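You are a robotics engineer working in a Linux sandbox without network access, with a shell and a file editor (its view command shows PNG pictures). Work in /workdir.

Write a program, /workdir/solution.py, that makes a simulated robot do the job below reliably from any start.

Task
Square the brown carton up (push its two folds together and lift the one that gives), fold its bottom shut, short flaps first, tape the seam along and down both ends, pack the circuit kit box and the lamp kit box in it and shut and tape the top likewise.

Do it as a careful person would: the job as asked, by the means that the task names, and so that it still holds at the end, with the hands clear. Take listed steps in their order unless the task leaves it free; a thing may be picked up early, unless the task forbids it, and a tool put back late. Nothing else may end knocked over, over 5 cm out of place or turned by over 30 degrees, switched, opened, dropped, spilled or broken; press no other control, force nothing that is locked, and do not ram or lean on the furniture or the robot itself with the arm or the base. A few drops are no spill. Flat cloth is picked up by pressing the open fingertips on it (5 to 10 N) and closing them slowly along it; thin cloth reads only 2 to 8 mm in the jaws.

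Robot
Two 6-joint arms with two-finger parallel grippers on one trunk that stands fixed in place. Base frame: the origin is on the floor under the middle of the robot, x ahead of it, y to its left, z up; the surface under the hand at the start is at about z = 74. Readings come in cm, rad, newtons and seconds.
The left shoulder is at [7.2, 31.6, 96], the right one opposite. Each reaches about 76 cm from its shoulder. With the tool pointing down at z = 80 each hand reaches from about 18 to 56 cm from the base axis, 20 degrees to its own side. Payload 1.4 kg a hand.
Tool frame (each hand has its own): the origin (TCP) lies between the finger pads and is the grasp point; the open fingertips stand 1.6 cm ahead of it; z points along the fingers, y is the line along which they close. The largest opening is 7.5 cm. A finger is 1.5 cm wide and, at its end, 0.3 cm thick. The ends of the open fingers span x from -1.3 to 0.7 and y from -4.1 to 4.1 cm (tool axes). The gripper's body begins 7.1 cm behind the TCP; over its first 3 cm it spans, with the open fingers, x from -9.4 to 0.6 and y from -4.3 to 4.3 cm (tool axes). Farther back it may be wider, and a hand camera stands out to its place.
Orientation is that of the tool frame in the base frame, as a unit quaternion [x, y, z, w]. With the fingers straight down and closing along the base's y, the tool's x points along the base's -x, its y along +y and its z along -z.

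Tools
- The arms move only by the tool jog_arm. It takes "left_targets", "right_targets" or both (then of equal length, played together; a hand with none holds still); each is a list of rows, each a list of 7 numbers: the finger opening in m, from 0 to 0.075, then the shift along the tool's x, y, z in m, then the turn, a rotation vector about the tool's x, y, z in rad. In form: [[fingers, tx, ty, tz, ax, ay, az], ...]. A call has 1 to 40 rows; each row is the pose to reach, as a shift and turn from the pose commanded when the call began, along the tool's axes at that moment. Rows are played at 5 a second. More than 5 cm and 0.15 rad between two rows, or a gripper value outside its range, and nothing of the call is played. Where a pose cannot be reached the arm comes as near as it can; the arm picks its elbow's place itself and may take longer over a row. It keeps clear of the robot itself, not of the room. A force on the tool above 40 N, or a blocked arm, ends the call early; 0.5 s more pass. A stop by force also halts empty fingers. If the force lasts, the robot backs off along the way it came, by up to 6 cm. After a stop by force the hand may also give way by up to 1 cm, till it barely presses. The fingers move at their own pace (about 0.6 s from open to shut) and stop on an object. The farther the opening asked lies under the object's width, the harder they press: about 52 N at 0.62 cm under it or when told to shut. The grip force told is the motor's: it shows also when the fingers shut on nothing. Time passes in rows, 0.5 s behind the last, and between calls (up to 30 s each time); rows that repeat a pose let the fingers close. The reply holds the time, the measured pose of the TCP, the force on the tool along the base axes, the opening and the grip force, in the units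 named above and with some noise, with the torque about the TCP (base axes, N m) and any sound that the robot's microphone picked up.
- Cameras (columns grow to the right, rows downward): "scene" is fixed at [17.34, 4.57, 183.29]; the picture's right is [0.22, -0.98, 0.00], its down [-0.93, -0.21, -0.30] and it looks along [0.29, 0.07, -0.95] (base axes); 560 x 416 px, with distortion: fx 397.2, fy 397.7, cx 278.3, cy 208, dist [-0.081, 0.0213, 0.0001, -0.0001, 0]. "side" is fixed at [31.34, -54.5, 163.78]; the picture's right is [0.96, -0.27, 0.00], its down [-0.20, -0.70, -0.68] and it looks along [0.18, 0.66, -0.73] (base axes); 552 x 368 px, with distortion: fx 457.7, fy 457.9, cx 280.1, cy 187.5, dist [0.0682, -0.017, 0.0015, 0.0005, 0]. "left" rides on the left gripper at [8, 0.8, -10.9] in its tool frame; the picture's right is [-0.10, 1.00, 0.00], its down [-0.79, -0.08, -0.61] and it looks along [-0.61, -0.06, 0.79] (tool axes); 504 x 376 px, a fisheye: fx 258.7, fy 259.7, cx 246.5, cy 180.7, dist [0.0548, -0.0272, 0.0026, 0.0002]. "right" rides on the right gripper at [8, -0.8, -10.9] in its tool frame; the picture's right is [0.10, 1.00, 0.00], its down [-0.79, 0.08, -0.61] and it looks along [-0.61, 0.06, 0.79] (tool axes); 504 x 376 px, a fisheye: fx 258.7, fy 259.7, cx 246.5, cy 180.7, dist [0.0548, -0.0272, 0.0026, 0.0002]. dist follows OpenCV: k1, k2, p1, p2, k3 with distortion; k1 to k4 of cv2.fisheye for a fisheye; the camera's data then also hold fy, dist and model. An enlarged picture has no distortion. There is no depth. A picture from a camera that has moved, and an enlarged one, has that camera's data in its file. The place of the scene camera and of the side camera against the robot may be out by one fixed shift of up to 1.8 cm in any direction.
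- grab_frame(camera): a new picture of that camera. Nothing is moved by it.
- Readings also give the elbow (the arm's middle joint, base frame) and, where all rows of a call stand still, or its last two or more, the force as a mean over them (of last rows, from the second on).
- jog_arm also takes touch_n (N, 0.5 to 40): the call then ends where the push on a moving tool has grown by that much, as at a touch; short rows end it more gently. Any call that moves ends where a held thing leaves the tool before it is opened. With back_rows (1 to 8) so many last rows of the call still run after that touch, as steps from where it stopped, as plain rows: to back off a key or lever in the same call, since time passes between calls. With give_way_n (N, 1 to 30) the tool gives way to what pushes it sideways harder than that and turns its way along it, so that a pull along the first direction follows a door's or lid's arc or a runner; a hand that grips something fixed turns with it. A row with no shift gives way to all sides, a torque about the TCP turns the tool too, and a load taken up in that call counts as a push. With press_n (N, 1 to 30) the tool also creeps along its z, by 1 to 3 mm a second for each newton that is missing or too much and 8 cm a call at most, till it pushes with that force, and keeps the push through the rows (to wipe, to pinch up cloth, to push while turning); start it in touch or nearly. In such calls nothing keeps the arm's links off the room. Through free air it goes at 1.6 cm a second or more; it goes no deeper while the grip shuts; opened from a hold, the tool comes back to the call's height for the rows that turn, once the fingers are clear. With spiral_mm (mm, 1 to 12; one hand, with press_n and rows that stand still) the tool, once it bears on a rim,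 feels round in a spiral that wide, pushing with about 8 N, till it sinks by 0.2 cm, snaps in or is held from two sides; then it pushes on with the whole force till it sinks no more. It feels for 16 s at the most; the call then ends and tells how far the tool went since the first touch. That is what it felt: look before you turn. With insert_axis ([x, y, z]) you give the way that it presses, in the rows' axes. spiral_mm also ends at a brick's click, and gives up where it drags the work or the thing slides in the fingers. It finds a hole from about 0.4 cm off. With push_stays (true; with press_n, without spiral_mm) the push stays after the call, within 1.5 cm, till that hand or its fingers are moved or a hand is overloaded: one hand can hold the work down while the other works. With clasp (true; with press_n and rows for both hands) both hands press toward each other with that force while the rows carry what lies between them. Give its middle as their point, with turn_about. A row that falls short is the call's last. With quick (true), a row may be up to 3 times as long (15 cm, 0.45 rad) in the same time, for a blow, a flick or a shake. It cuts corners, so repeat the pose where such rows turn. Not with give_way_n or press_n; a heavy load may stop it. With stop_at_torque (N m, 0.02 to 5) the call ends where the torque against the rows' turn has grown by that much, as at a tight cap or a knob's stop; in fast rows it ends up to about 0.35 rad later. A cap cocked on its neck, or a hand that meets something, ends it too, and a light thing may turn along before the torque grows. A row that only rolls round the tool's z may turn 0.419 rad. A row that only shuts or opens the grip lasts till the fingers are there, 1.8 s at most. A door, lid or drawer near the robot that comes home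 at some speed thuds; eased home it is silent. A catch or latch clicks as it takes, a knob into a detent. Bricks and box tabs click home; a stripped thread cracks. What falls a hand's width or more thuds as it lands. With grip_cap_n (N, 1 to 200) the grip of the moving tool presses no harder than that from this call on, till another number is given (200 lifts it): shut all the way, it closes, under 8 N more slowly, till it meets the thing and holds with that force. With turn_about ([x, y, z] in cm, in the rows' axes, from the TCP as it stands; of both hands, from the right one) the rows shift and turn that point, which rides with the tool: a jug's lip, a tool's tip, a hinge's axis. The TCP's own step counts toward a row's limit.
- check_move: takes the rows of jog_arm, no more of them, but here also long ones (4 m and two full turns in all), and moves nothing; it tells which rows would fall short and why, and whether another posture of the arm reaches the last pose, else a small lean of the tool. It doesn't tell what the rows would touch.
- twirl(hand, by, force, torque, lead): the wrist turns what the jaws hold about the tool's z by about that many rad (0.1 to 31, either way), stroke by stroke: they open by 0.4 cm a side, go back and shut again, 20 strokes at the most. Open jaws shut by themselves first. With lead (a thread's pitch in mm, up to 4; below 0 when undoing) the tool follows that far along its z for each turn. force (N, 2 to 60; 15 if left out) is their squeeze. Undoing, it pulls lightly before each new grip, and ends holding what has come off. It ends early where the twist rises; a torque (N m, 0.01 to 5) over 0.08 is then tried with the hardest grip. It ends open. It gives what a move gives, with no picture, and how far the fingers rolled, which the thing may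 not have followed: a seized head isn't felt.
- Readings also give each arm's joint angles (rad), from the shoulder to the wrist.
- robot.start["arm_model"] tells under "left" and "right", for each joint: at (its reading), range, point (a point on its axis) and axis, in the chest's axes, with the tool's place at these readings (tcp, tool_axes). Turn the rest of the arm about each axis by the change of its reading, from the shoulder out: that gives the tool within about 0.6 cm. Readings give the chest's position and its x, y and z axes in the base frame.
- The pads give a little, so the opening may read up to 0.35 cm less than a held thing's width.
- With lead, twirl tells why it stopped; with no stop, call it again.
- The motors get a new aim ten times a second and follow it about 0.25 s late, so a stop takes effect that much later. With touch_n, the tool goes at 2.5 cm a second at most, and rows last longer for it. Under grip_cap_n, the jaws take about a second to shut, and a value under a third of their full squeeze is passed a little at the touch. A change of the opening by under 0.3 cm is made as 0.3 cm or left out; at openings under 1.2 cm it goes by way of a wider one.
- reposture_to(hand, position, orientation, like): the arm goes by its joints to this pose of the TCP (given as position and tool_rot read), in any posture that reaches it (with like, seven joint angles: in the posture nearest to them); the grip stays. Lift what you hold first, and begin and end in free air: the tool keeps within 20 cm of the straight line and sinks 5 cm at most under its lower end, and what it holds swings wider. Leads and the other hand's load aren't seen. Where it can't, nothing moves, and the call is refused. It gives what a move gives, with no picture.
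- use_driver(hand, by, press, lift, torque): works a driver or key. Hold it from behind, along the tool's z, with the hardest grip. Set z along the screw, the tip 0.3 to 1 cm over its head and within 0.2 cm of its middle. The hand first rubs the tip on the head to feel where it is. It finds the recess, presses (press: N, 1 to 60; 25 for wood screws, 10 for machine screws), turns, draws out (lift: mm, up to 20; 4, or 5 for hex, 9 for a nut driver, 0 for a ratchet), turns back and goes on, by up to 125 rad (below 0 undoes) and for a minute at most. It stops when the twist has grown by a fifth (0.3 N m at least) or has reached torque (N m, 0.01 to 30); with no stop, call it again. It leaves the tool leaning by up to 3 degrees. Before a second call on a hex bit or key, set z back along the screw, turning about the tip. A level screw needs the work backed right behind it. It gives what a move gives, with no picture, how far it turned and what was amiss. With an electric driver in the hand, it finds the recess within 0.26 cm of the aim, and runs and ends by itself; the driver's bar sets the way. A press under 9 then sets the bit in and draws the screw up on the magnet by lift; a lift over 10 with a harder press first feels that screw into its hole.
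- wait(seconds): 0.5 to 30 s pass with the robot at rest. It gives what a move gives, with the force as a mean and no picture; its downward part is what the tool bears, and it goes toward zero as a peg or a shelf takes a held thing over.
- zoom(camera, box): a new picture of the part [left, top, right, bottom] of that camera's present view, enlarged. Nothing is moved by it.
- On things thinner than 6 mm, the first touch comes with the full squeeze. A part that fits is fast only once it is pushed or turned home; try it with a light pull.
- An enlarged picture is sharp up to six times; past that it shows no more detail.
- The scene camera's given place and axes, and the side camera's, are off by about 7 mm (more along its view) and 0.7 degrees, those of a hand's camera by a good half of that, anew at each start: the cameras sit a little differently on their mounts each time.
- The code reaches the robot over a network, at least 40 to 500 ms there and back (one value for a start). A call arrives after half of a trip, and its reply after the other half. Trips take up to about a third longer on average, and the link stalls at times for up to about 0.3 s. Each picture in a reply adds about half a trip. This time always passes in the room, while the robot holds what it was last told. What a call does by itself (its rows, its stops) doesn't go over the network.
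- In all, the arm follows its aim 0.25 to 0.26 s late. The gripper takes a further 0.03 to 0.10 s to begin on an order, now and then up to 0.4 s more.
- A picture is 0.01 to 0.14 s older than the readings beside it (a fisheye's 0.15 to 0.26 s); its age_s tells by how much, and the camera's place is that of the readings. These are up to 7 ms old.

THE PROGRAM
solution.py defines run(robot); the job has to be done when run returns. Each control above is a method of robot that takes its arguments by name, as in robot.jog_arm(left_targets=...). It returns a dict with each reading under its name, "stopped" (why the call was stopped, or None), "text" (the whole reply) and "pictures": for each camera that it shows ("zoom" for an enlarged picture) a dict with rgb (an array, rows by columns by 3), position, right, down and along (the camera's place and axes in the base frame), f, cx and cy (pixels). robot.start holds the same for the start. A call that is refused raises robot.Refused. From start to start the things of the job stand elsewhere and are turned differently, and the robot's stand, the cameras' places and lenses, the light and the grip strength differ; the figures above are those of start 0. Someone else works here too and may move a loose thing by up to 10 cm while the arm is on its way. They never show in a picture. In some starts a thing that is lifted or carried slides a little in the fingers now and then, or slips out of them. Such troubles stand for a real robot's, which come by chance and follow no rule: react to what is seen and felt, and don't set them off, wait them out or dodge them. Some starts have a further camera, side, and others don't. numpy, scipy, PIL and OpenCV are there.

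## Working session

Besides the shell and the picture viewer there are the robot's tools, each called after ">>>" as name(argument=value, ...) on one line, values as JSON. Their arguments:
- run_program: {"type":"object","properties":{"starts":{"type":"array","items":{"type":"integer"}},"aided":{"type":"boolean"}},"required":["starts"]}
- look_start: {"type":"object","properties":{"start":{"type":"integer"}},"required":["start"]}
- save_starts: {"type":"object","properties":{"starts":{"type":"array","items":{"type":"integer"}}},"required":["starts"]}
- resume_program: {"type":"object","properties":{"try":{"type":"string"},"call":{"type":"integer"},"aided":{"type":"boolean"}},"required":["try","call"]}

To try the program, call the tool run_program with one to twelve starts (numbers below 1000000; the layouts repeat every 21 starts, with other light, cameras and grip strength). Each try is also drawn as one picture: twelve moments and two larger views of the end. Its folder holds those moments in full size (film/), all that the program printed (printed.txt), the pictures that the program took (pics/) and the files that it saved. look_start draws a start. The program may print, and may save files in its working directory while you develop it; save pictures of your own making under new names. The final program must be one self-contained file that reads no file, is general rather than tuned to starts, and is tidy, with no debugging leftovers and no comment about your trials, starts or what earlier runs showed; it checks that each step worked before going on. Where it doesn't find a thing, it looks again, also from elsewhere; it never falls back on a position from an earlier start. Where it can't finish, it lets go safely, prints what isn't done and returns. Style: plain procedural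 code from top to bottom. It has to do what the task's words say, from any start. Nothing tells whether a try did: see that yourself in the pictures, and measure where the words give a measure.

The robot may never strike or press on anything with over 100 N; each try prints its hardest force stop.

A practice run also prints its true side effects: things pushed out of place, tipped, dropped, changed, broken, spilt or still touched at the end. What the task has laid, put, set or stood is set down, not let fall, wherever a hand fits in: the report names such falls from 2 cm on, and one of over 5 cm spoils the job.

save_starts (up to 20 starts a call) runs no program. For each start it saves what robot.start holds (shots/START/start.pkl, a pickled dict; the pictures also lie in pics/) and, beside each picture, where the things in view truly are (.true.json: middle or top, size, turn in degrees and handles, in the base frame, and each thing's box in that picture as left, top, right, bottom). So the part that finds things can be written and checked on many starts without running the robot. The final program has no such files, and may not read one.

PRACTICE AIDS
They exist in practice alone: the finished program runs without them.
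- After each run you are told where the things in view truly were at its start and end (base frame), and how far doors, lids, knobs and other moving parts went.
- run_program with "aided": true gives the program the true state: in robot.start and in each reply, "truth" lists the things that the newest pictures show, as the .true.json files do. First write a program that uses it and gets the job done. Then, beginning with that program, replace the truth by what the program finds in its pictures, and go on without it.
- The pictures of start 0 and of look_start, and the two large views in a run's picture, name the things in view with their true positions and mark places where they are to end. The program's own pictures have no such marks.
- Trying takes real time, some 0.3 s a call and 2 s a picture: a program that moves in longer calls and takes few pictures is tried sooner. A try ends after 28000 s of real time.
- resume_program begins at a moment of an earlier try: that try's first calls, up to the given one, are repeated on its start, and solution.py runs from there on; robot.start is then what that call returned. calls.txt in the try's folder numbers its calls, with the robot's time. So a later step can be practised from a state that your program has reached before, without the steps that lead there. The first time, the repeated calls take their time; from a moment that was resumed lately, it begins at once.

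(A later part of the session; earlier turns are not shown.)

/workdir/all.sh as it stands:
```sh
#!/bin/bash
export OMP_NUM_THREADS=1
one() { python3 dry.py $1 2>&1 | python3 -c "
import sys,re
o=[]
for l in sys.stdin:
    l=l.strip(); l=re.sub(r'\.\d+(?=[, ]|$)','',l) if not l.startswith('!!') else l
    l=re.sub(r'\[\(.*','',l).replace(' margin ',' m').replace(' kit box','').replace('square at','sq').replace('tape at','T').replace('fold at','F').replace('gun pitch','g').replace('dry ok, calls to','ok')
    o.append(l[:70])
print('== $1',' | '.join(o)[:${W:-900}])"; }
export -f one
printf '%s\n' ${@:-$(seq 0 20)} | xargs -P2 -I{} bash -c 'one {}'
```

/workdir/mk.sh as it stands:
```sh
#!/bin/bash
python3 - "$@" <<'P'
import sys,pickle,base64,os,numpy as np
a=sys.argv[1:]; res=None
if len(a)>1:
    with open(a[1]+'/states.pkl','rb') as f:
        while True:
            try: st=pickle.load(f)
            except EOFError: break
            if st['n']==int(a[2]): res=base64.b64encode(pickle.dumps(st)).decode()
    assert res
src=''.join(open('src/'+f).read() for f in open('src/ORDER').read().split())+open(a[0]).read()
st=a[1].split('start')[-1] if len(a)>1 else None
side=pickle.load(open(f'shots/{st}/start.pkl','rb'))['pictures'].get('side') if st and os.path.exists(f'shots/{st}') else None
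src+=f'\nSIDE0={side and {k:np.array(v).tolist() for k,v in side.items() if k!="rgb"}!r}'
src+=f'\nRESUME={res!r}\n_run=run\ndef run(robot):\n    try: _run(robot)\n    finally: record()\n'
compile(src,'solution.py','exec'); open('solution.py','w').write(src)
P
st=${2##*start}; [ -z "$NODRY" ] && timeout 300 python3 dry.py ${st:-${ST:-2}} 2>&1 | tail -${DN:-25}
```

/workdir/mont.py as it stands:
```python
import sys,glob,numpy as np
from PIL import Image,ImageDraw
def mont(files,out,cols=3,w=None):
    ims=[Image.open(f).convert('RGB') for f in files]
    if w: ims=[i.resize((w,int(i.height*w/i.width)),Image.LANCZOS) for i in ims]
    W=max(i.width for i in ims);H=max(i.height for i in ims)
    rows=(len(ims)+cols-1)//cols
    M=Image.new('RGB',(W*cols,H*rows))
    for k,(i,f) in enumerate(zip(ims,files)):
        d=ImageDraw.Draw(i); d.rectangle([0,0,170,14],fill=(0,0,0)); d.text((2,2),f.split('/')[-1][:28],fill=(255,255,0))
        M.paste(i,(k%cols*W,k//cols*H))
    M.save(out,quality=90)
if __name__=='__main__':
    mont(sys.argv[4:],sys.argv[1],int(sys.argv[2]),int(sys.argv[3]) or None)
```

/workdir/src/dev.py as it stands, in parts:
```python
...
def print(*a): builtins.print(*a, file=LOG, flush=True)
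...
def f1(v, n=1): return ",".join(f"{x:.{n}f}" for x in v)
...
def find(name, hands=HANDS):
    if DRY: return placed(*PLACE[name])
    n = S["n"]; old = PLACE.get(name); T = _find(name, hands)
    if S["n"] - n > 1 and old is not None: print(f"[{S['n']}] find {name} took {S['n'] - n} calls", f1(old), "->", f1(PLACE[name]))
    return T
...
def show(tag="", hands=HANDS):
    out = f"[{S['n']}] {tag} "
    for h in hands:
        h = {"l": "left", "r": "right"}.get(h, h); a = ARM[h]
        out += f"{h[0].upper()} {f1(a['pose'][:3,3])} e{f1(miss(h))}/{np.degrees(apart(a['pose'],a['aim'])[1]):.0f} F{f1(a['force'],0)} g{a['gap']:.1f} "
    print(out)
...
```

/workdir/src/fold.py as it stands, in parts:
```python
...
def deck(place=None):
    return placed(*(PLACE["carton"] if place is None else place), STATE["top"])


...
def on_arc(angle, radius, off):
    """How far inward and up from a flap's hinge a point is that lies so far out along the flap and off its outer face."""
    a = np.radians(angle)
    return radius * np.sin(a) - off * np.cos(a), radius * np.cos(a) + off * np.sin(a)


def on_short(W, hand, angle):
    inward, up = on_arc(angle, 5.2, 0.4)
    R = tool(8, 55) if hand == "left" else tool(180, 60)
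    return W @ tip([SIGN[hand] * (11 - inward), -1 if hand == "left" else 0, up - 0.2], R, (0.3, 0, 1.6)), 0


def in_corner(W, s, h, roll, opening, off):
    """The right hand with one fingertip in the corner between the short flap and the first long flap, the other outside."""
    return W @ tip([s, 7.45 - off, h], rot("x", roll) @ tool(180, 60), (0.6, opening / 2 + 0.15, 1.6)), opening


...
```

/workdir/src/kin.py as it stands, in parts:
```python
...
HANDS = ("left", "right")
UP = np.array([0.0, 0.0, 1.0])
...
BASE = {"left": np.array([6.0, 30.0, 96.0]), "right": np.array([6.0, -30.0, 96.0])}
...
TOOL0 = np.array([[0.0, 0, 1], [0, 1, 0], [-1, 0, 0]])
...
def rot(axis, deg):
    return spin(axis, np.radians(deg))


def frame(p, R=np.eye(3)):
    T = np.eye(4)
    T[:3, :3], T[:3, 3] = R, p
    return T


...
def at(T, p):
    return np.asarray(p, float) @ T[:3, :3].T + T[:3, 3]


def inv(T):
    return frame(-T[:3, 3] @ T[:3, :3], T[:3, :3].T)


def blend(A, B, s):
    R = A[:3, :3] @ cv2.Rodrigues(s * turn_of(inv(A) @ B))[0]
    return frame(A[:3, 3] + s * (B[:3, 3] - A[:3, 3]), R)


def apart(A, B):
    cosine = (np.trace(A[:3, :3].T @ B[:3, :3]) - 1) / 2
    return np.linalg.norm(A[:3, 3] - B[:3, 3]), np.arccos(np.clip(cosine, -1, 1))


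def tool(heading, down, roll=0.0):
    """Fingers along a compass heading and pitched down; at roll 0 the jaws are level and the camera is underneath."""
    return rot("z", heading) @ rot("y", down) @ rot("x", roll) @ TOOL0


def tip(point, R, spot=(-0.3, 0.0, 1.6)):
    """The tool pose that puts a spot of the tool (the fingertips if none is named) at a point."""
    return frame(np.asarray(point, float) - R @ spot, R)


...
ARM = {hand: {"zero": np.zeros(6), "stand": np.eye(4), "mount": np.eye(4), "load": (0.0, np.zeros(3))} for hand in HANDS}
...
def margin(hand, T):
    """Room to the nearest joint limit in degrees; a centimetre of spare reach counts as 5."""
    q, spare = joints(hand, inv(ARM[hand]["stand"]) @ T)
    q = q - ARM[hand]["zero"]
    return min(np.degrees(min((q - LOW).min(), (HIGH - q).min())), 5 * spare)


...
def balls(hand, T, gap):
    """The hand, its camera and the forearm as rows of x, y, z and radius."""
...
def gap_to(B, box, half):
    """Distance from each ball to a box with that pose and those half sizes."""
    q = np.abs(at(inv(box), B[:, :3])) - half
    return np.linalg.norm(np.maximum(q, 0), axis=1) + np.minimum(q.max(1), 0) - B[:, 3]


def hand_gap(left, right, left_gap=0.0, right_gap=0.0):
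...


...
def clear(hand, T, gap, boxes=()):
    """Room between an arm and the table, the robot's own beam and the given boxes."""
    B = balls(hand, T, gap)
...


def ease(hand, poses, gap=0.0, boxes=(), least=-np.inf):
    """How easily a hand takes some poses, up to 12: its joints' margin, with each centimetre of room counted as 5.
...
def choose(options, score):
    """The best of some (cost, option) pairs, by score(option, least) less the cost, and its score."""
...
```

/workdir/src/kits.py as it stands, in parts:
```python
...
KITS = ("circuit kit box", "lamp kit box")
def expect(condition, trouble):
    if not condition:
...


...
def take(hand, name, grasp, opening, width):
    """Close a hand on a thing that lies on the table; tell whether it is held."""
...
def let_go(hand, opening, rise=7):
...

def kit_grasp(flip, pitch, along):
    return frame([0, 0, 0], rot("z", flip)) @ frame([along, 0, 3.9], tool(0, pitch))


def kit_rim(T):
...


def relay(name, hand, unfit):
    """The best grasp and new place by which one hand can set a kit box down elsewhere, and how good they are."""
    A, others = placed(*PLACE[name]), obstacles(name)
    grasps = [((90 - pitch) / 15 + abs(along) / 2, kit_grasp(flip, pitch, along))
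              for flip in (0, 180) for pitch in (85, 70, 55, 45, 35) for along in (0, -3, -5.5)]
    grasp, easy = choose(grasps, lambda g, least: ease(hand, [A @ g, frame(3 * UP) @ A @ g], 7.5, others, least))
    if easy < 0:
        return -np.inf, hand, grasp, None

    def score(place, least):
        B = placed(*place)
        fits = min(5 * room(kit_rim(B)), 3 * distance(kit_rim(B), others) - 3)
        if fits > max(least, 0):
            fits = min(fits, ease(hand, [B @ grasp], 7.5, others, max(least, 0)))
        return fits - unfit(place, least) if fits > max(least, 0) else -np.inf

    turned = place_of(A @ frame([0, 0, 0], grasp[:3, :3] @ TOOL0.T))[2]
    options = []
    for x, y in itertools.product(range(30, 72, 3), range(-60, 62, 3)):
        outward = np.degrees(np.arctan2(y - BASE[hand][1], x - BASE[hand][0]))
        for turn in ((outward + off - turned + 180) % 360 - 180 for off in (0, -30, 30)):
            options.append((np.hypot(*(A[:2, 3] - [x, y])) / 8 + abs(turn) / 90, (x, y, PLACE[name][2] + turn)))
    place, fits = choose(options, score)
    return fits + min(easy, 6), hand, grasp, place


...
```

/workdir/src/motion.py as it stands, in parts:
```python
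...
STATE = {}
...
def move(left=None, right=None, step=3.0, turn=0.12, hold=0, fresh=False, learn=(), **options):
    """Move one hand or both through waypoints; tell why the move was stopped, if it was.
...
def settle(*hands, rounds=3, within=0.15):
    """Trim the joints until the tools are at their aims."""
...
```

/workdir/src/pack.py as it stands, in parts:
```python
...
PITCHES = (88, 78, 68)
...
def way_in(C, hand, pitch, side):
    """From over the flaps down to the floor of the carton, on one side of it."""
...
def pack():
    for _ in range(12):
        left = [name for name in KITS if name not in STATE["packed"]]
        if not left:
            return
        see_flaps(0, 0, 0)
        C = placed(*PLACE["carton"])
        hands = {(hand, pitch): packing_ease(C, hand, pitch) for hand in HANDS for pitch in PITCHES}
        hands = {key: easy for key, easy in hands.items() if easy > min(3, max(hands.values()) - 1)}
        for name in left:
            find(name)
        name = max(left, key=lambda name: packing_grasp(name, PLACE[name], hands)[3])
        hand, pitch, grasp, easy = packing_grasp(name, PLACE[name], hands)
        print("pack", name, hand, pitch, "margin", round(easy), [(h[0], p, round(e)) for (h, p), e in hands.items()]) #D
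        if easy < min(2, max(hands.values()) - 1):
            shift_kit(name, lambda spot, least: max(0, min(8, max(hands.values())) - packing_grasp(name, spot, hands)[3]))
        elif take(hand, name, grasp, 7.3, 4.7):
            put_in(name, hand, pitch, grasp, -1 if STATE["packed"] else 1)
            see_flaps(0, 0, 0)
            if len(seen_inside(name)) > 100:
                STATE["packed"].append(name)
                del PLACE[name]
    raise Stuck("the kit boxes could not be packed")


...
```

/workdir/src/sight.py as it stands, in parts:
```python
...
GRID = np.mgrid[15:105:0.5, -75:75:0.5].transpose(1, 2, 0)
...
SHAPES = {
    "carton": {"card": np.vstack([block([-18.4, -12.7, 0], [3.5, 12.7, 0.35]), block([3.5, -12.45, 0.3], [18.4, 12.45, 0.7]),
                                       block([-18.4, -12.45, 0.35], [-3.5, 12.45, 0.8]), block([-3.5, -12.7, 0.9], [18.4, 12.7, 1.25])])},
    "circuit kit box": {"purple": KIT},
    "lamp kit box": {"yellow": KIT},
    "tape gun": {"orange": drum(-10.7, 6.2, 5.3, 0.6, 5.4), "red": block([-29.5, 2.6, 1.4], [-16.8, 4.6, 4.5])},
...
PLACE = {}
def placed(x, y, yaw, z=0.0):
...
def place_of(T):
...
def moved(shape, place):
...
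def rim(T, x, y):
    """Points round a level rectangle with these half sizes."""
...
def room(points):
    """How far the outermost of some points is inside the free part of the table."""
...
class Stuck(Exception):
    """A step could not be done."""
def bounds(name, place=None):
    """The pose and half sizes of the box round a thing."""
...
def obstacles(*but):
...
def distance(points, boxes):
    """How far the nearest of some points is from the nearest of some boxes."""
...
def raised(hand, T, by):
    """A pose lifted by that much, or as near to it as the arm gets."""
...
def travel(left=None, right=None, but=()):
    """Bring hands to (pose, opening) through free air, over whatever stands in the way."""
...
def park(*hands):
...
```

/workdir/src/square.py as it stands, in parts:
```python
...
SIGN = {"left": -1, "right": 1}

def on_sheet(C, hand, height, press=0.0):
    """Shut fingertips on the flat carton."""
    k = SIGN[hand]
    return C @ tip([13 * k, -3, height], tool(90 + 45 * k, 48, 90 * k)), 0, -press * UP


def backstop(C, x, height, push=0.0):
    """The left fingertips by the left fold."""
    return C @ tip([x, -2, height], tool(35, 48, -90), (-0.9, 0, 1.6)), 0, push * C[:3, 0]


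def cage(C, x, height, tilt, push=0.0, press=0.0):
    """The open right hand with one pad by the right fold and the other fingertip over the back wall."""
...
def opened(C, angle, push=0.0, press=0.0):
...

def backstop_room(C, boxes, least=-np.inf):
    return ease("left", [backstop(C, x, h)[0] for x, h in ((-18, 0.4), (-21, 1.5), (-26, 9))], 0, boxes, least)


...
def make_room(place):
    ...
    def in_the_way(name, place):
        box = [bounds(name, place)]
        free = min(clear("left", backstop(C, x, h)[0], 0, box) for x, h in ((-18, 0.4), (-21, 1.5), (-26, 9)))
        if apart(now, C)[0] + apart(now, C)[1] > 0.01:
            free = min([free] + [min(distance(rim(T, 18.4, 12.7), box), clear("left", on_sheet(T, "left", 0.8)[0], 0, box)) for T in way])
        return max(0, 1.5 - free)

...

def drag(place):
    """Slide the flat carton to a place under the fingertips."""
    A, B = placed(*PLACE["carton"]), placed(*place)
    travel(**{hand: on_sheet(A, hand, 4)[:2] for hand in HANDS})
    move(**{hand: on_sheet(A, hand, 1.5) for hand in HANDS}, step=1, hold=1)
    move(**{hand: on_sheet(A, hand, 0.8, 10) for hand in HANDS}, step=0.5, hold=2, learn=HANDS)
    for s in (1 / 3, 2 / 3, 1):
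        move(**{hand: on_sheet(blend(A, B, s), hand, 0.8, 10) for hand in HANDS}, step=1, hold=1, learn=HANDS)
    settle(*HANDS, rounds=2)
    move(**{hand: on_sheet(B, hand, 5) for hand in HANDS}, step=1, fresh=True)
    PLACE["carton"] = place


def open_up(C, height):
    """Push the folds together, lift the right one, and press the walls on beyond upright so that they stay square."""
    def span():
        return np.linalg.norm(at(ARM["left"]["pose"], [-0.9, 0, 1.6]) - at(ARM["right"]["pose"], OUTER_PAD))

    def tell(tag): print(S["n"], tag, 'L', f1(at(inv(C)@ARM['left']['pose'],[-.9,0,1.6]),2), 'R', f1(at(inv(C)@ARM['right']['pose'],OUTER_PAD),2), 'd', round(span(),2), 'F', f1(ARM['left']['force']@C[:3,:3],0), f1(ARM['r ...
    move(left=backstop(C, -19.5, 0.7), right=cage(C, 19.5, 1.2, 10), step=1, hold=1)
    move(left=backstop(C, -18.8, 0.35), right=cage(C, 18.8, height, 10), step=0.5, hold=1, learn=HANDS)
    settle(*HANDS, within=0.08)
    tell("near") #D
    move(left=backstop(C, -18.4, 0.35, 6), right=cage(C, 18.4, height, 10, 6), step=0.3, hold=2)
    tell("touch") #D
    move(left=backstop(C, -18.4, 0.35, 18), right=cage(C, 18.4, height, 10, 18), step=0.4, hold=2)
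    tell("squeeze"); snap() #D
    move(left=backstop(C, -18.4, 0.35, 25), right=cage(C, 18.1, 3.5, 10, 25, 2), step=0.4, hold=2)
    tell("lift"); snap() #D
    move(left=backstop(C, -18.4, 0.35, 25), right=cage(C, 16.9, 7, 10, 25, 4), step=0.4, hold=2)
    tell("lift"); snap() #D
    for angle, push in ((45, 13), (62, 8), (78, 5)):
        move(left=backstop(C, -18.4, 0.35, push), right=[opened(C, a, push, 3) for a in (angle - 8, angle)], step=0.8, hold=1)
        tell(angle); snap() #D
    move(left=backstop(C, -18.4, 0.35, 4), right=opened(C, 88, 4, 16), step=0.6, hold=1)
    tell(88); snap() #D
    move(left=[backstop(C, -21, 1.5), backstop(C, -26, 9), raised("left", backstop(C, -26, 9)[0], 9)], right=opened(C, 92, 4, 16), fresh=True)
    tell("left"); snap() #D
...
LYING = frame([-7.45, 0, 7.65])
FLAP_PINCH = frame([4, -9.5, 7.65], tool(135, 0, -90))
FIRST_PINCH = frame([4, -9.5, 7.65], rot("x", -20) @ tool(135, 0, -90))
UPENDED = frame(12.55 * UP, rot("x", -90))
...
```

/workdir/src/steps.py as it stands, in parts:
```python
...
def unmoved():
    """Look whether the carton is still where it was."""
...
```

```bash
cd /workdir && cat > sub.py <<'P'
def sub(f,*pairs):
    f='/workdir/src/'+f; s=open(f).read()
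    for a,b in pairs:
        assert s.count(a)==1,(f,a,s.count(a)); s=s.replace(a,b)
    open(f,'w').write(s)
def swap(f,start,end,text):
    f='/workdir/src/'+f; s=open(f).read(); a=s.index(start); b=s.index(end,a+1) if end else len(s)
    open(f,'w').write(s[:a]+text+s[b:])
P
python3 - <<'P'
from sub import *
swap('square.py','def on_sheet','def backstop(','''def on_sheet(C, hand, spot, height, press=0.0):
    """Shut fingertips on a spot of the flat carton, the hand on its side so that they do not slip."""
    point = at(C, [*spot[:2], height])
    heading = np.degrees(np.arctan2(*(point - BASE[hand])[1::-1]))
    return tip(point, tool(heading + spot[2], 48, 90 * SIGN[hand])), 0, -press * UP


''')
sub('square.py',('''min(distance(rim(T, 18.4, 12.7), box), clear("left", on_sheet(T, "left", 0.8)[0], 0, box)) for T in way])''','''distance(rim(T, 18.4, 12.7), box) for T in way])'''))
swap('square.py','def drag','def open_up','''def drag(place):
    """Slide the flat carton to a place under the fingertips."""
    A, B, others = placed(*PLACE["carton"]), placed(*place), obstacles("carton")
    way, easy = [blend(A, B, s) for s in (0, 0.5, 1)], {}
    for hand in HANDS:
        for spot in itertools.product((-14, -8, 0, 8, 14), (-9, -3, 3, 9), (0, -20, 20)):
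            easy[hand, spot] = ease(hand, [on_sheet(T, hand, spot, 0.8)[0] for T in way], 0, others, 0)

    def score(spots, least):
        worst = min(easy[key] for key in zip(HANDS, spots))
        for T in way:
            if worst > least:
                worst = min(worst, 5 * hand_gap(*(on_sheet(T, *key, 0.8)[0] for key in zip(HANDS, spots))) - 18)
        return worst

    pairs = itertools.product(*([spot for h, spot in easy if h == hand] for hand in HANDS))
    spots, worst = choose([(60 / np.hypot(a[0] - b[0], a[1] - b[1]) + abs(a[2] + 1j * b[2]) / 20 + np.hypot(a[0] + b[0], a[1] + b[1]) / 20, (a, b))
                           for a, b in pairs if b[0] - a[0] > 7], score)
    print("drag", spots, "margin", round(worst)) #D

    def both(T, *how):
        return {hand: on_sheet(T, hand, spot, *how) for hand, spot in zip(HANDS, spots)}

    travel(**{hand: point[:2] for hand, point in both(A, 5).items()})
    if not unmoved():
        return
    move(**both(A, 1.5), step=1, hold=1)
    move(**both(A, 0.8, 10), step=0.5, hold=2, learn=HANDS)
    for s in np.linspace(0, 1, 3 + int(np.dot(apart(A, B), [1, 15]) / 5))[1:]:
        move(**both(blend(A, B, s), 0.8, 10), step=1, hold=1, learn=HANDS)
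    settle(*HANDS, rounds=2)
    move(**both(B, 6), step=1, fresh=True)
    PLACE["carton"] = place
    park(*HANDS)


''')
sub('kits.py',('''def kit_grasp(flip, pitch, along):
    return frame([0, 0, 0], rot("z", flip)) @ frame([along, 0, 3.9], tool(0, pitch))''','''def kit_grasp(flip, pitch, along):
    return frame([0, 0, 0], rot("z", flip)) @ frame([along, 0, 3.9 + max(0, 38 - pitch) / 8], tool(0, pitch))'''),
("for pitch in (85, 70, 55, 45, 35) for along in (0, -3, -5.5)]","for pitch in (85, 70, 55, 45, 35, 28) for along in (0, -3, -5.5, -7)]"))
P
NODRY=1 ./mk.sh none.py; W=700 ./all.sh 1 8 11 14 16 18 20 0
```

```text
== 8 sq 54,12,-24 -> 46,6,-75 m4 | shift circuit left 43,34,-5 -> 54,33,-26 m14 -5,0,3 0,0,-1 | drag ((-14, 3, 0), (8, -3, 0)) m12 | F 40,10,-95 m12 | T 40,-5,-168,54 m9 | g 54 m11 | F 40,-4,-95 m12 | slide (-1, 60) m12 | pack circuit left 78 m12  | pack lamp left 78 m12  | T 41,-7,-164,54 m8 | g 57 m6 | ok 264
== 1 sq 53,-16,-59 -> 56,-12,-75 m12 | shift circuit left 51,13,169 -> 48,36,188 m18 0,0,3 -0,0,-1 | drag ((-14, -9, 0), (14, 9, 0)) m12 | F 43,0,-95 m12 | T 42,-10,-176,54 m12 | g 57 m10 | F 40,-4,-95 m12 | slide (-1, 60) m12 | pack circuit left 78 m12  | pack lamp left 78 m12  | T 43,-10,-168,54 m8 | g 57 m6 | ok 261
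== 14 sq 49,-23,-114 -> 54,-15,-105 m12 | shift circuit left 65,0,-42 -> 66,0,-26 m6 -3,0,3 0,0,-0 | shift circuit left 66,0,-26 -> 66,0,-26 m6 -3,0,3 0,0,-0 | shift circuit left 66,0,-26 -> 66,0,-26 m6 -3,0,3 0,0,-0 | shift circuit left 66,0,-26 -> 66,0,-26 m6 -3,0,3 0,0,-0 | shift circuit left 66,0,-26 -> 66,0,-26 m6 -3,0,3 0,0,-0 | Stopped: thees could not be set aside. Not done: square the carton up, | Stopped: thees could not be set aside. Not done: square the carton up, | ok 54
== 11 sq 53,0,-87 -> 48,0,-95 m8 | drag ((-14, 9, 0), (8, -9, 0)) m12 | F 42,6,-95 m12 | T 40,-8,-172,54 m12 | g 57 m10 | F 38,-6,-95 m12 | slide (-1, 60) m12 | pack circuit left 78 m12  | pack lamp left 78 m12  | T 43,-10,-168,54 m8 | g 57 m6 | ok 253
== 16 sq 44,-23,-117 -> 58,-15,-95 m12 | shift lamp left 73,2,123 -> 69,6,189 m11 7,-0,5 -0,0,-0 | shift circuit left 67,-8,-42 -> 69,-9,-31 m5 -3,0,5 0,0,-0 | shift circuit left 69,-9,-31 -> 69,-9,-31 m9 -5,0,4 0,0,-0 | shift circuit left 69,-9,-31 -> 69,-9,-31 m9 -5,0,4 0,0,-0 | shift circuit left 69,-9,-31 -> 69,-9,-31 m9 -5,0,4 0,0,-0 | Stopped: thees could not be set aside. Not done: square the carton up, | Stopped: thees could not be set aside. Not done: square the carton up, | ok 54
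== 18 sq 43,11,-123 -> 42,3,-115 m3 | shift circuit left 41,37,-15 -> 42,42,-11 m18 -3,0,3 0,0,-1 | drag ((-14, -3, 0), (14, 3, 0)) m12 | F 41,8,-95 m12 | T 37,-3,-164,54 m12 | g 57 m10 | F 38,-4,-95 m12 | slide (-1, 60) m12 | pack circuit left 78 m12  | pack lamp left 78 m12  | T 40,-5,-160,54 m7 | g 57 m5 | !! [226] left m37.7 clear -0.3 [-66.  25. 103.  24.  50. -56.] | ok 262
== 20 sq 50,1,-98 -> 50,3,-75 m12 | drag ((-14, -9, 0), (8, 9, 0)) m12 | F 43,4,-95 m10 | T 44,-9,-176,66 m8 | g 57 m10 | F 44,0,-95 m12 | slide (-1, 60) m12 | pack lamp left 78 m12  | pack circuit left 68 m4  | T 44,-12,-172,54 m8 | g 60 m7 | ok 252
== 0 sq 45,1,-85 -> 48,3,-85 m12 | drag ((-14, 9, 0), (14, -9, 0)) m12 | F 43,4,-95 m10 | T 44,-9,-176,66 m8 | g 57 m10 | F 44,0,-95 m12 | slide (-1, 60) m12 | pack lamp left 68 m12  | pack circuit left 68 m-21  | shift circuit left 64,25,-12 -> 57,24,-6 m18 0,0,3 0,0,-0 | pack circuit left 68 m12  | T 43,-13,-172,54 m6 | g 54 m6 | ok 262
```

```bash
cd /workdir && cat > map.py <<'P'
exec(open('/workdir/s1.py').read())
import sys
L=pickle.load(open('/workdir/layouts.pkl','rb')); ims=[]
for i in map(int,sys.argv[1:]):
    im=np.clip(np.dstack([L[i]['room']>0]*3)*[90,140,90],0,255).astype(np.uint8); im=cv2.resize(im,None,fx=2.5,fy=2.5,interpolation=cv2.INTER_NEAREST)
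    px=lambda p:np.rint(5*(np.array(p)[...,:2]-GRID[0,0])[...,::-1]).astype(np.int32)
    for n,p in L[i]['places'].items():
        for c,f in moved(SHAPES[n],p):
            for q in f: cv2.fillConvexPoly(im,px(q),{'card':(90,140,190),'purple':(160,40,140),'yellow':(0,220,240),'red':(0,0,220),'orange':(0,130,255)}[c])
    for h in HANDS:
        for r in (50,65): cv2.circle(im,tuple(px(BASE[h]).tolist()),r*5,(255,255,255),1)
    ims.append(im[::-1,::-1])
cv2.imwrite('/workdir/v/a.jpg',np.vstack(ims))
P
python3 map.py 14 16; python3 mont.py v/b.jpg 2 560 shots/14/pics/000_scene.png shots/16/pics/000_scene.png
```

```text
(no output)
```

View /workdir/v/a.jpg

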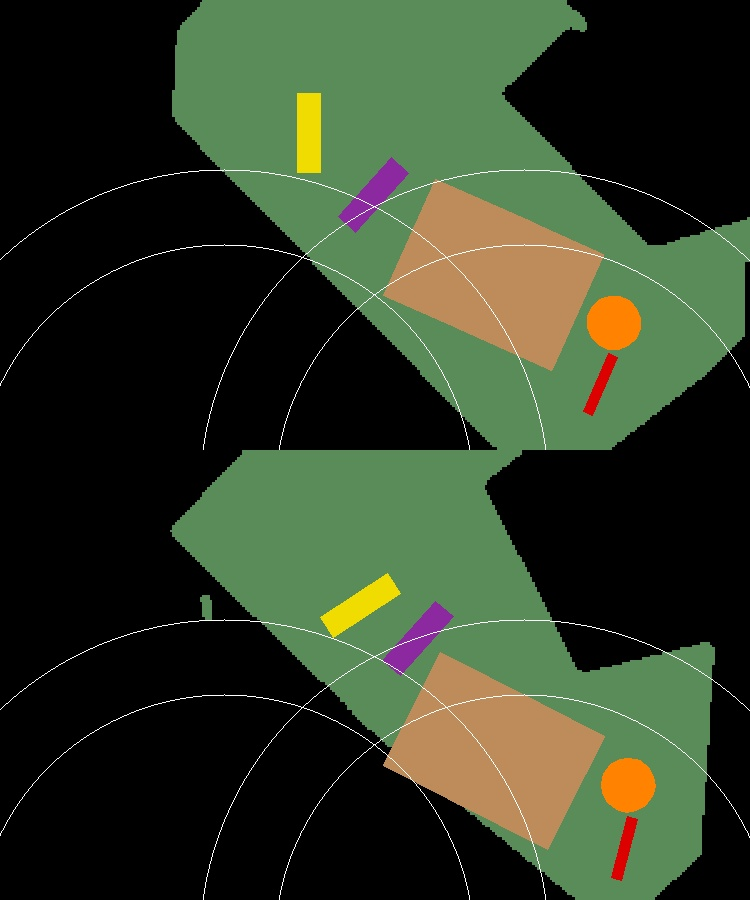

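View /workdir/v/b.jpg

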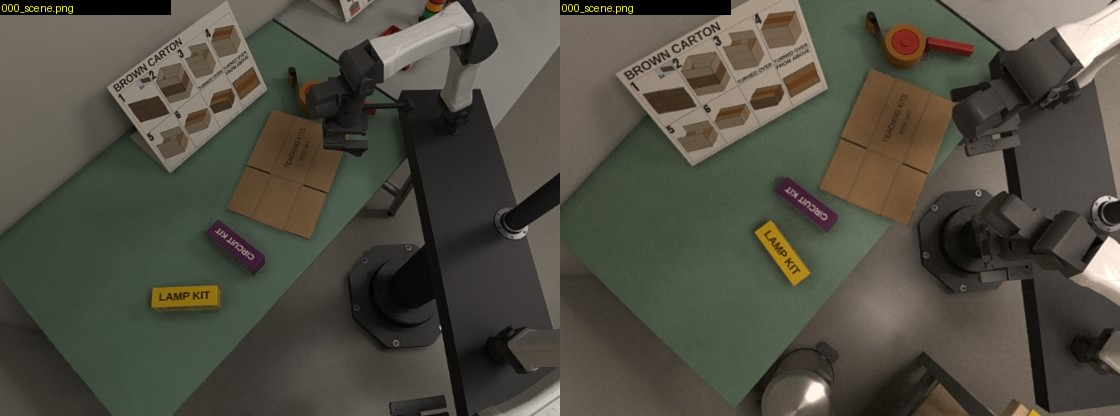

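```bash
cd /workdir && cat > t2.py <<'P'
exec(open('/workdir/s1.py').read())
L=pickle.load(open('/workdir/layouts.pkl','rb'))
def detail(place):
    C=placed(*place); gun=obstacles('carton')
    mc=lambda h,T,g:f"{margin(h,T):.0f}/{clear(h,T,g,gun):.1f}"
    print(f1(place,0),'room',round(room(rim(C @ frame([0, 3.5, 0]), 18.4, 9.2)),1),'dist',round(distance(rim(C, 18.4, 12.7), gun),1),
      'L',*[mc('left',backstop(C, x, h)[0],0) for x, h in ((-18, 0.4), (-21, 1.5), (-26, 9))],'R',*[mc('right',T,7.5) for T in [cage(C, 20, 1, 10)[0], opened(C, 90)[0], opened(C, 135)[0]]],
      'pinch',*[mc('right',frame(-out * C[:3, 1]) @ C @ LYING @ FIRST_PINCH,4) for out in (0, 6)])
for i in (14,16):
    PLACE.update(L[i]['places']); STATE['room']=L[i]['room']
    for p in (PLACE['carton'],(50,-24,-105),(50,-21,-105),(52,-24,-105),(50,-24,-95),(48,-24,-95),(52,-27,-105),(52,-21,-115)): detail(p)
P
python3 t2.py
```

```text
50,-24,-114 room 7.7 dist 2.6 L 6/-1.8 5/-0.7 -5/3.0 R 46/-1.1 58/18.6 55/13.8 pinch 10/3.6 5/2.7
50,-24,-105 room 6.0 dist 2.7 L 31/0.5 33/0.6 31/4.9 R 55/-1.5 57/18.3 61/14.8 pinch 7/3.2 -3/2.5
50,-21,-105 room 8.1 dist 1.9 L 37/0.3 38/1.9 34/4.8 R 52/0.9 57/18.3 56/12.8 pinch 9/3.4 1/2.5
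52,-24,-105 room 4.6 dist 2.9 L 22/-0.8 24/-0.0 22/3.5 R 60/-0.6 55/19.1 52/13.6 pinch 10/4.2 1/2.7
50,-24,-95 room 4.6 dist 2.0 L 51/3.7 53/4.5 59/8.9 R 66/-1.1 55/18.4 63/14.8 pinch 6/3.5 -7/2.6
48,-24,-95 room 6.0 dist 2.6 L 49/3.7 52/4.8 58/10.8 R 60/-1.8 56/16.5 65/14.8 pinch 1/3.0 -12/2.0
52,-27,-105 room 2.5 dist 0.8 L 15/-0.0 18/-0.6 18/4.8 R 63/-2.1 55/16.9 56/14.8 pinch 10/4.1 -2/2.7
52,-21,-115 room 8.8 dist 3.0 L -5/-1.5 -5/-1.6 -13/2.3 R 48/1.9 56/19.1 41/10.7 pinch 15/5.0 12/3.0
45,-24,-117 room 3.3 dist 2.9 L 21/3.6 20/4.7 13/7.9 R 31/1.5 57/14.0 64/12.1 pinch 4/2.8 0/1.5
50,-24,-105 room 3.5 dist -0.0 L 31/3.7 33/4.8 31/8.6 R 55/1.6 57/18.3 61/10.1 pinch 7/3.2 -3/2.5
50,-21,-105 room 2.5 dist -0.0 L 37/3.7 38/4.8 34/10.5 R 52/4.2 57/18.3 56/9.2 pinch 9/3.4 1/2.5
52,-24,-105 room 1.5 dist -0.0 L 22/3.4 24/4.6 22/7.2 R 60/2.0 55/19.1 52/8.8 pinch 10/4.2 1/2.7
50,-24,-95 room -0.5 dist -0.0 L 51/3.7 53/4.8 59/12.1 R 66/1.3 55/18.4 63/11.9 pinch 6/3.5 -7/2.6
48,-24,-95 room 0.5 dist -0.0 L 49/3.7 52/4.8 58/12.3 R 60/0.9 56/16.5 65/13.5 pinch 1/3.0 -12/2.0
52,-27,-105 room 1.1 dist -0.0 L 15/1.5 18/3.2 18/5.5 R 63/-0.4 55/19.1 56/10.6 pinch 10/4.1 -2/2.7
52,-21,-115 room 5.0 dist -0.0 L -5/2.1 -5/1.8 -13/5.9 R 48/5.5 56/16.9 41/6.6 pinch 15/5.0 12/3.0
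```

```bash
cd /workdir && python3 - <<'P'
from sub import *
swap('square.py','def backstop_room','def drag','''def backstop_poses(C):
    return [backstop(C, x, h)[0] for x, h in ((-18, 0.4), (-21, 1.5), (-26, 9))]


def in_the_way(box, place):
    """By how much a box is too near the flat carton's way to a place, or the left hand there."""
    now, C = placed(*PLACE["carton"]), placed(*place)
    free = min(clear("left", T, 0, [box]) for T in backstop_poses(C))
    if sum(apart(now, C)) > 0.01:
        free = min([free] + [distance(rim(blend(now, C, s), 18.4, 12.7), [box]) + 1 for s in (0.5, 1)])
    return max(0, 1.5 - free)


def squaring_place():
    """Where the flat carton is best squared up: where it lies, unless a place nearby is much better."""
    now = PLACE["carton"]
    near = [name for name in KITS if min(np.linalg.norm(PLACE[name][:2] - BASE[hand][:2]) for hand in HANDS) < 62]
    fixed = obstacles("carton", *near)

    def score(place, least):
        C = placed(*place)
        fits = min(5 * room(rim(C @ frame([0, 3.5, 0]), 18.4, 9.2)) + 5, 5 * distance(rim(C, 18.4, 12.7), fixed) + 3)
        if fits > least:
            fits = min(fits, ease("left", backstop_poses(C), 0, fixed, least))
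        if fits > least:
            fits = min(fits, ease("right", [cage(C, 20, 1, 10)[0], opened(C, 90)[0], opened(C, 135)[0]], 7.5, fixed, least))
        for out in (0, 6):
            if fits > least:
                fits = min(fits, out + ease("right", [frame(-out * C[:3, 1]) @ C @ LYING @ FIRST_PINCH], 4, fixed, least - out))
        return fits - 1.5 * sum(in_the_way(bounds(name), place) > 0.5 for name in near if fits > least)

    options = [(3 + np.hypot(x - now[0], y - now[1]) / 8 + abs(yaw - now[2]) / 30, (x, y, yaw))
               for x in range(42, 59, 2) for y in range(-26, 12, 2) for yaw in range(-135, -65, 7)]
    place, fits = choose([(0, tuple(now))] + options, score)
    print("square at", f1(now), "->", f1(place), "margin", round(fits)) #D
    return np.array(place, float)


def make_room(place):
    """Set aside the kit boxes that are in the way of the carton and of the left hand."""
    for _ in range(6):
        names = [name for name in KITS if in_the_way(bounds(name), place) > 0.7]
        if not names:
            return
        name = max(names, key=lambda name: np.linalg.norm(PLACE[name][:2] - place[:2]))
        shift_kit(name, lambda spot: 8 * in_the_way(bounds(name, spot), place))
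    raise Stuck("the kit boxes could not be set aside")


''')
swap('kits.py','def relay',None,'''def kit_way(name, place, hand, grasp):
    """A kit box's straight way to a place, and the least height at which it and the hand pass over everything."""
    way = [placed(*(PLACE[name] + s * (place - PLACE[name]))) for s in np.linspace(0, 1, 9)]
    others = obstacles(name)
    for height in (2.5, 8.5, 20):
        over = [frame(height * UP) @ T for T in way]
        if min(distance(rim(T, 8, 2.4), others) for T in over) > 1.2 and min(clear(hand, T @ grasp, 5, others) for T in over[1:-1]) > 1:
            break
    return way, height


def relay(name, hand, unfit):
    """The best grasp and new place by which one hand can set a kit box down elsewhere, and how good they are."""
    A, others = placed(*PLACE[name]), obstacles(name)
    grasps = [((90 - pitch) / 15 + abs(along) / 2, kit_grasp(flip, pitch, along))
              for flip in (0, 180) for pitch in (85, 70, 55, 45, 35, 28) for along in (0, -3, -5.5, -7)]
    grasp, easy = choose(grasps, lambda g, least: ease(hand, [A @ g, frame(3 * UP) @ A @ g], 7.5, others, least))
    if easy < 0:
        return -np.inf, hand, grasp, None

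    def score(place, least):
        B, least = placed(*place), max(least, -150)
        fits = min(5 * room(kit_rim(B)), 4 * distance(kit_rim(B), others) - 4)
        if fits > max(least, 0):
            fits = min(fits, ease(hand, [B @ grasp], 7.5, others, max(least, 0)))
        if fits <= max(least, 0):
            return -np.inf
        fits -= unfit(place)
        return fits - (kit_way(name, place, hand, grasp)[1] / 5) ** 2 if fits > least else fits

    turned = place_of(A @ frame([0, 0, 0], grasp[:3, :3] @ TOOL0.T))[2]
    options = []
    for x, y in itertools.product(range(30, 72, 3), range(-60, 62, 3)):
        outward = np.degrees(np.arctan2(y - BASE[hand][1], x - BASE[hand][0]))
        for turn in ((outward + off - turned + 180) % 360 - 180 for off in (0, -25, 25, -50, 50)):
            options.append((np.hypot(*(A[:2, 3] - [x, y])) / 8 + abs(turn) / 90, np.array([x, y, PLACE[name][2] + turn])))
    place, fits = choose(options, score)
    return fits + min(easy, 6), hand, grasp, place


def shift_kit(name, unfit):
    """Carry a kit box low over the table, to the place that unfit(place) finds least fault with."""
    find(name)
    fits, hand, grasp, place = max((relay(name, hand, unfit) for hand in HANDS), key=lambda plan: plan[0])
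    expect(place is not None, f"the {name} cannot be moved")
    print("shift", name, hand, f1(PLACE[name]), "->", f1(place), "margin", round(fits), "h", kit_way(name, place, hand, grasp)[1], "p", round(np.degrees(np.arcsin(-grasp[2, 2])))) #D
    if take(hand, name, grasp, 7.3, 4.7):
        way, height = kit_way(name, place, hand, grasp)
        ARM[hand]["load"] = (2.0, inv(grasp)[:3, 3])
        move(**{hand: [raised(hand, T @ grasp, height) for T in way] + [raised(hand, way[-1] @ grasp, 1.2)]}, step=2, hold=1, fresh=True)
        show("carried", [hand]) #D
        move(**{hand: raised(hand, way[-1] @ grasp, -0.1)}, step=0.5, hold=1, learn=[hand])
        let_go(hand, 7.3)
        PLACE[name] = place
    park(hand)
''')
sub('pack.py',("lambda spot, least: max(0, min(8","lambda spot: max(0, min(8"))
P
NODRY=1 ./mk.sh none.py; time W=900 ./all.sh 14 16 8 18 2 3
```

```text
== 16 sq 44,-23,-117 -> 52,-20,-107 m9 | drag ((-14, -9, 0), (8, 9, 0)) m12 | F 45,-18,-105 m-7 | !! [33] right m-2.2 clear 20.4 [-11.  36.  50.  90.  45. -85.] | !! [34] right m-0.2 clear 22.8 [-11.  38.  44.  88.  45. -85.] | !! [35] left m-6.8 clear 17.5 [-34.  61.  14.  87. -31.  58.] | !! [36] left m-12.2 clear 16.7 [-40.  63.  14.  82. -29.  52.] | !! [37] left m-11.9 clear 15.3 [-40.  63.  14.  81. -29.  52.] | !! [38] left m-6.9 clear 14.5 [-41.  67.  14.  77. -28.  50.] | !! row too long 39 left 5.7 0.18 | !! [39] left m-7.5 clear 14.6 [-41.  67.  14.  77. -28.  50.] | !! row too long 40 left 5.6 0.18 | !! [43] left m-13.9 clear 15.8 [-32.  58.  14.  91. -31.  60.] | T 46,-18,-188,54 m4 | !! [44] hands 1.8 | !! [45] hands 1.4 | !! [46] hands 1.7 | !! [47] left m-13.9 clear 12.9 [-32.  58.  14.  91. -31.  60.] | g 51 m11 | !! [87] left m-5.1 clear 14.7 [-39.  70.  14.  51. -22. -69.] |
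== 14 sq 49,-23,-114 -> 44,-16,-114 m12 | drag ((-14, 3, 0), (8, -3, 0)) m12 | F 44,-14,-105 m5 | !! [35] left m0.9 clear 19.1 [-36.  56.  23.  82. -30.  56.] | !! [42] left m-7.2 clear 19.1 [-29.  56.  14.  95. -32.  64.] | T 42,-16,-184,66 m10 | !! [46] left m-7.2 clear 12.9 [-29.  56.  14.  95. -32.  64.] | g 63 m9 | F 43,-18,-95 m12 | slide (-1, 60) m12 | pack circuit right 88 m-66  | shift circuit left 65,0,-42 -> 54,-3,-34 m-4 h 2 p 45 | pack circuit right 88 m-6  | shift circuit left 54,-3,-34 -> 54,-3,-34 m-1 h 2 p 45 | pack circuit right 88 m-6  | shift circuit left 54,-3,-34 -> 54,-3,-34 m-1 h 2 p 45 | pack circuit right 88 m-6  | shift circuit left 54,-3,-34 -> 54,-3,-34 m-1 h 2 p 45 | pack circuit right 88 m-6  | shift circuit left 54,-3,-34 -> 54,-3,-34 m-1 h 2 p 45 | pack circuit right 88 m-6  | shift circuit left 54,-3,-34 -> 54,-3,-34 m-1 h 2 p 45 | pack circuit right 88 m-6  |
== 8 sq 54,12,-24 -> 46,6,-79 m8 | shift circuit left 43,34,-5 -> 54,33,-21 m15 h 2 p 85 | drag ((-14, 3, 0), (8, -9, 0)) m12 | F 40,10,-95 m12 | T 40,-5,-168,54 m9 | g 54 m11 | F 40,-4,-95 m12 | slide (-1, 60) m12 | pack circuit left 78 m12  | pack lamp left 78 m12  | T 41,-7,-164,54 m8 | g 57 m6 | ok 265
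== 18 sq 43,11,-123 -> 42,0,-121 m8 | drag ((-8, -9, 0), (8, 9, 0)) m12 | F 42,6,-95 m12 | T 37,-3,-164,54 m12 | g 57 m10 | F 38,-4,-95 m12 | slide (-1, 60) m12 | pack circuit left 78 m12  | pack lamp left 78 m12  | T 40,-5,-160,54 m7 | g 57 m5 | !! [218] left m37.7 clear -0.3 [-66.  25. 103.  24.  50. -56.] | ok 254
== 2 sq 46,-2,-104 -> 44,-2,-114 m12 | drag ((-14, -3, 0), (14, 3, 0)) m12 | F 43,2,-95 m12 | T 42,-10,-176,54 m12 | g 57 m10 | F 40,-4,-95 m12 | slide (-1, 60) m12 | pack circuit left 78 m12  | pack lamp left 78 m12  | T 43,-10,-168,54 m8 | g 57 m6 | ok 250
== 3 sq 47,2,-90 -> 47,2,-90 m9 | shift lamp left 50,35,173 -> 51,39,166 m17 h 2 p 85 | shift circuit left 49,28,2 -> 48,51,1 m15 h 8 p 85 | F 42,6,-95 m12 | T 42,-10,-176,54 m12 | g 57 m10 | F 40,-4,-95 m12 | slide (-1, 60) m12 | pack circuit left 78 m12  | pack lamp left 78 m12  | T 43,-10,-168,54 m8 | g 57 m6 | ok 263
real	1m6.923s
user	2m8.059s
sys	0m0.559s
```

```bash
cd /workdir && cat > t2.py <<'P'
exec(open('/workdir/s1.py').read())
L=pickle.load(open('/workdir/layouts.pkl','rb'))
def short(W,angle,h,p,y=-1):
    inward, up = on_arc(angle, 5.2, 0.4)
    return W @ tip([-(11 - inward), y, up - 0.2], tool(h,p), (0.3, 0, 1.6))
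STATE['top']=17.8; W=deck((44,0,-95))
flaps=[(W@frame([0,k*7.55,3.7]),np.array([11,.2,3.75])) for k in (-1,1)]
for h,p,y in ((8,55,-1),(20,50,-1),(20,50,0),(30,50,0),(30,45,1),(40,50,1),(20,42,0),(30,42,1)):
    print(h,p,y,'clear',[round(min(gap_to(balls('left',short(W,a,h,p,y),0),*b).min() for b in flaps),1) for a in (-25,45,90,135)],
       'hands',[round(hand_gap(short(W,a,h,p,y),on_short(W,'right',a)[0]),1) for a in (90,135)],round(hand_gap(short(W,92,h,p,y),in_corner(W,6,-.6,30,7.5,1.3)[0],0,7.5),1))
i=16;PLACE.update(L[i]['places']); STATE['room']=L[i]['room']
for place in ((45,-18,-105),(46,-16,-105),(46,-16,-115),(44,-18,-115),(48,-14,-105),(48,-16,-95),(46,-18,-95),(46,-16,-125)):
    W=deck(place); foot=placed(*place)
    print(place,'room',round(room(rim(foot,11.2,7.7)),1),round(room(foot[None,:3,3]),1),[round(min(margin('left',short(W,a,h,p,y)) for a in (-25,45,90,120))) for h,p,y in ((8,55,-1),(20,50,0),(30,50,0),(30,45,1),(20,42,0),(30,42,1))],
      'R',round(ease('right',[on_short(W,'right',a)[0] for a in (-25,90,120)])),round(ease("right", [in_corner(W, 9, 9, 30, 7.5, 1.3)[0], in_corner(W, 6, 0, 48, 0, 0.3)[0]], 5)),
      [round(margin("right", frame(z * UP) @ placed(*place) @ UPENDED @ FLAP_PINCH @ frame([0, 0, back]))) for z, back in ((2, 0), (0, -9))])
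STATE['top']=10.7
for place in ((45,-34,-185),(42,-32,-180),(44,-30,-170)):
    print(place,[[round(margin('right',T)) for s in (1,-1) for T in way_in(placed(*place),'right',p,s)] for p in PITCHES])
P
python3 t2.py | sed 's/np.float64//g'
```

```text
8 55 -1 clear [(5.8), (4.6), (1.9), (1.3)] hands [(4.4), (6.9)] 4.9
20 50 -1 clear [(5.7), (3.7), (0.7), (0.2)] hands [(5.4), (7.9)] 5.8
20 50 0 clear [(6.6), (4.2), (1.5), (1.2)] hands [(5.4), (7.8)] 5.8
30 50 0 clear [(6.3), (3.8), (0.9), (0.4)] hands [(5.2), (7.6)] 5.7
30 45 1 clear [(6.1), (3.7), (1.2), (1.1)] hands [(6.1), (8.5)] 6.6
40 50 1 clear [(6.1), (4.0), (1.3), (0.9)] hands [(4.5), (7.0)] 5.3
20 42 0 clear [(6.6), (3.6), (0.8), (1.3)] hands [(7.0), (9.5)] 7.3
30 42 1 clear [(6.2), (3.4), (0.9), (0.9)] hands [(6.7), (9.1)] 7.1
(45, -18, -105) room -2.7 9.2 [-12, 1, 8, 13, 15, 19] R 12 12 [18, -2]
(46, -16, -105) room -3.2 8.8 [-11, 2, 9, 15, 16, 20] R 12 12 [20, 0]
(46, -16, -115) room -1.6 8.8 [-25, -13, -5, -5, -5, 4] R 12 12 [33, 17]
(44, -18, -115) room -1.8 8.4 [-22, -10, -5, 3, 1, 8] R 12 12 [33, 14]
(48, -14, -105) room -2.8 9.0 [-14, -5, 7, 12, 12, 17] R 12 12 [16, -1]
(48, -16, -95) room -2.5 10.2 [-6, 7, 13, 19, 23, 26] R 4 12 [-11, -22]
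(46, -18, -95) room -2.8 10.0 [-5, 9, 14, 21, 25, 28] R 4 12 [-1, -25]
(46, -16, -125) room 0.5 8.8 [-45, -35, -24, -23, -29, -19] R 12 12 [44, 29]
(45, -34, -185) [[0, 18, 29, 36, 41, 0, 18, 27, 34, 40], [16, 32, 42, 50, 55, 16, 32, 40, 48, 54], [31, 46, 56, 64, 70, 31, 46, 54, 63, 69]]
(42, -32, -180) [[7, 24, 33, 41, 46, 7, 23, 31, 39, 45], [21, 36, 46, 54, 60, 21, 36, 44, 52, 59], [35, 50, 60, 64, 62, 35, 49, 57, 65, 62]]
(44, -30, -170) [[9, 23, 31, 39, 44, 9, 22, 28, 35, 41], [23, 36, 44, 52, 58, 23, 34, 41, 49, 55], [37, 49, 58, 66, 68, 37, 48, 55, 63, 68]]
```

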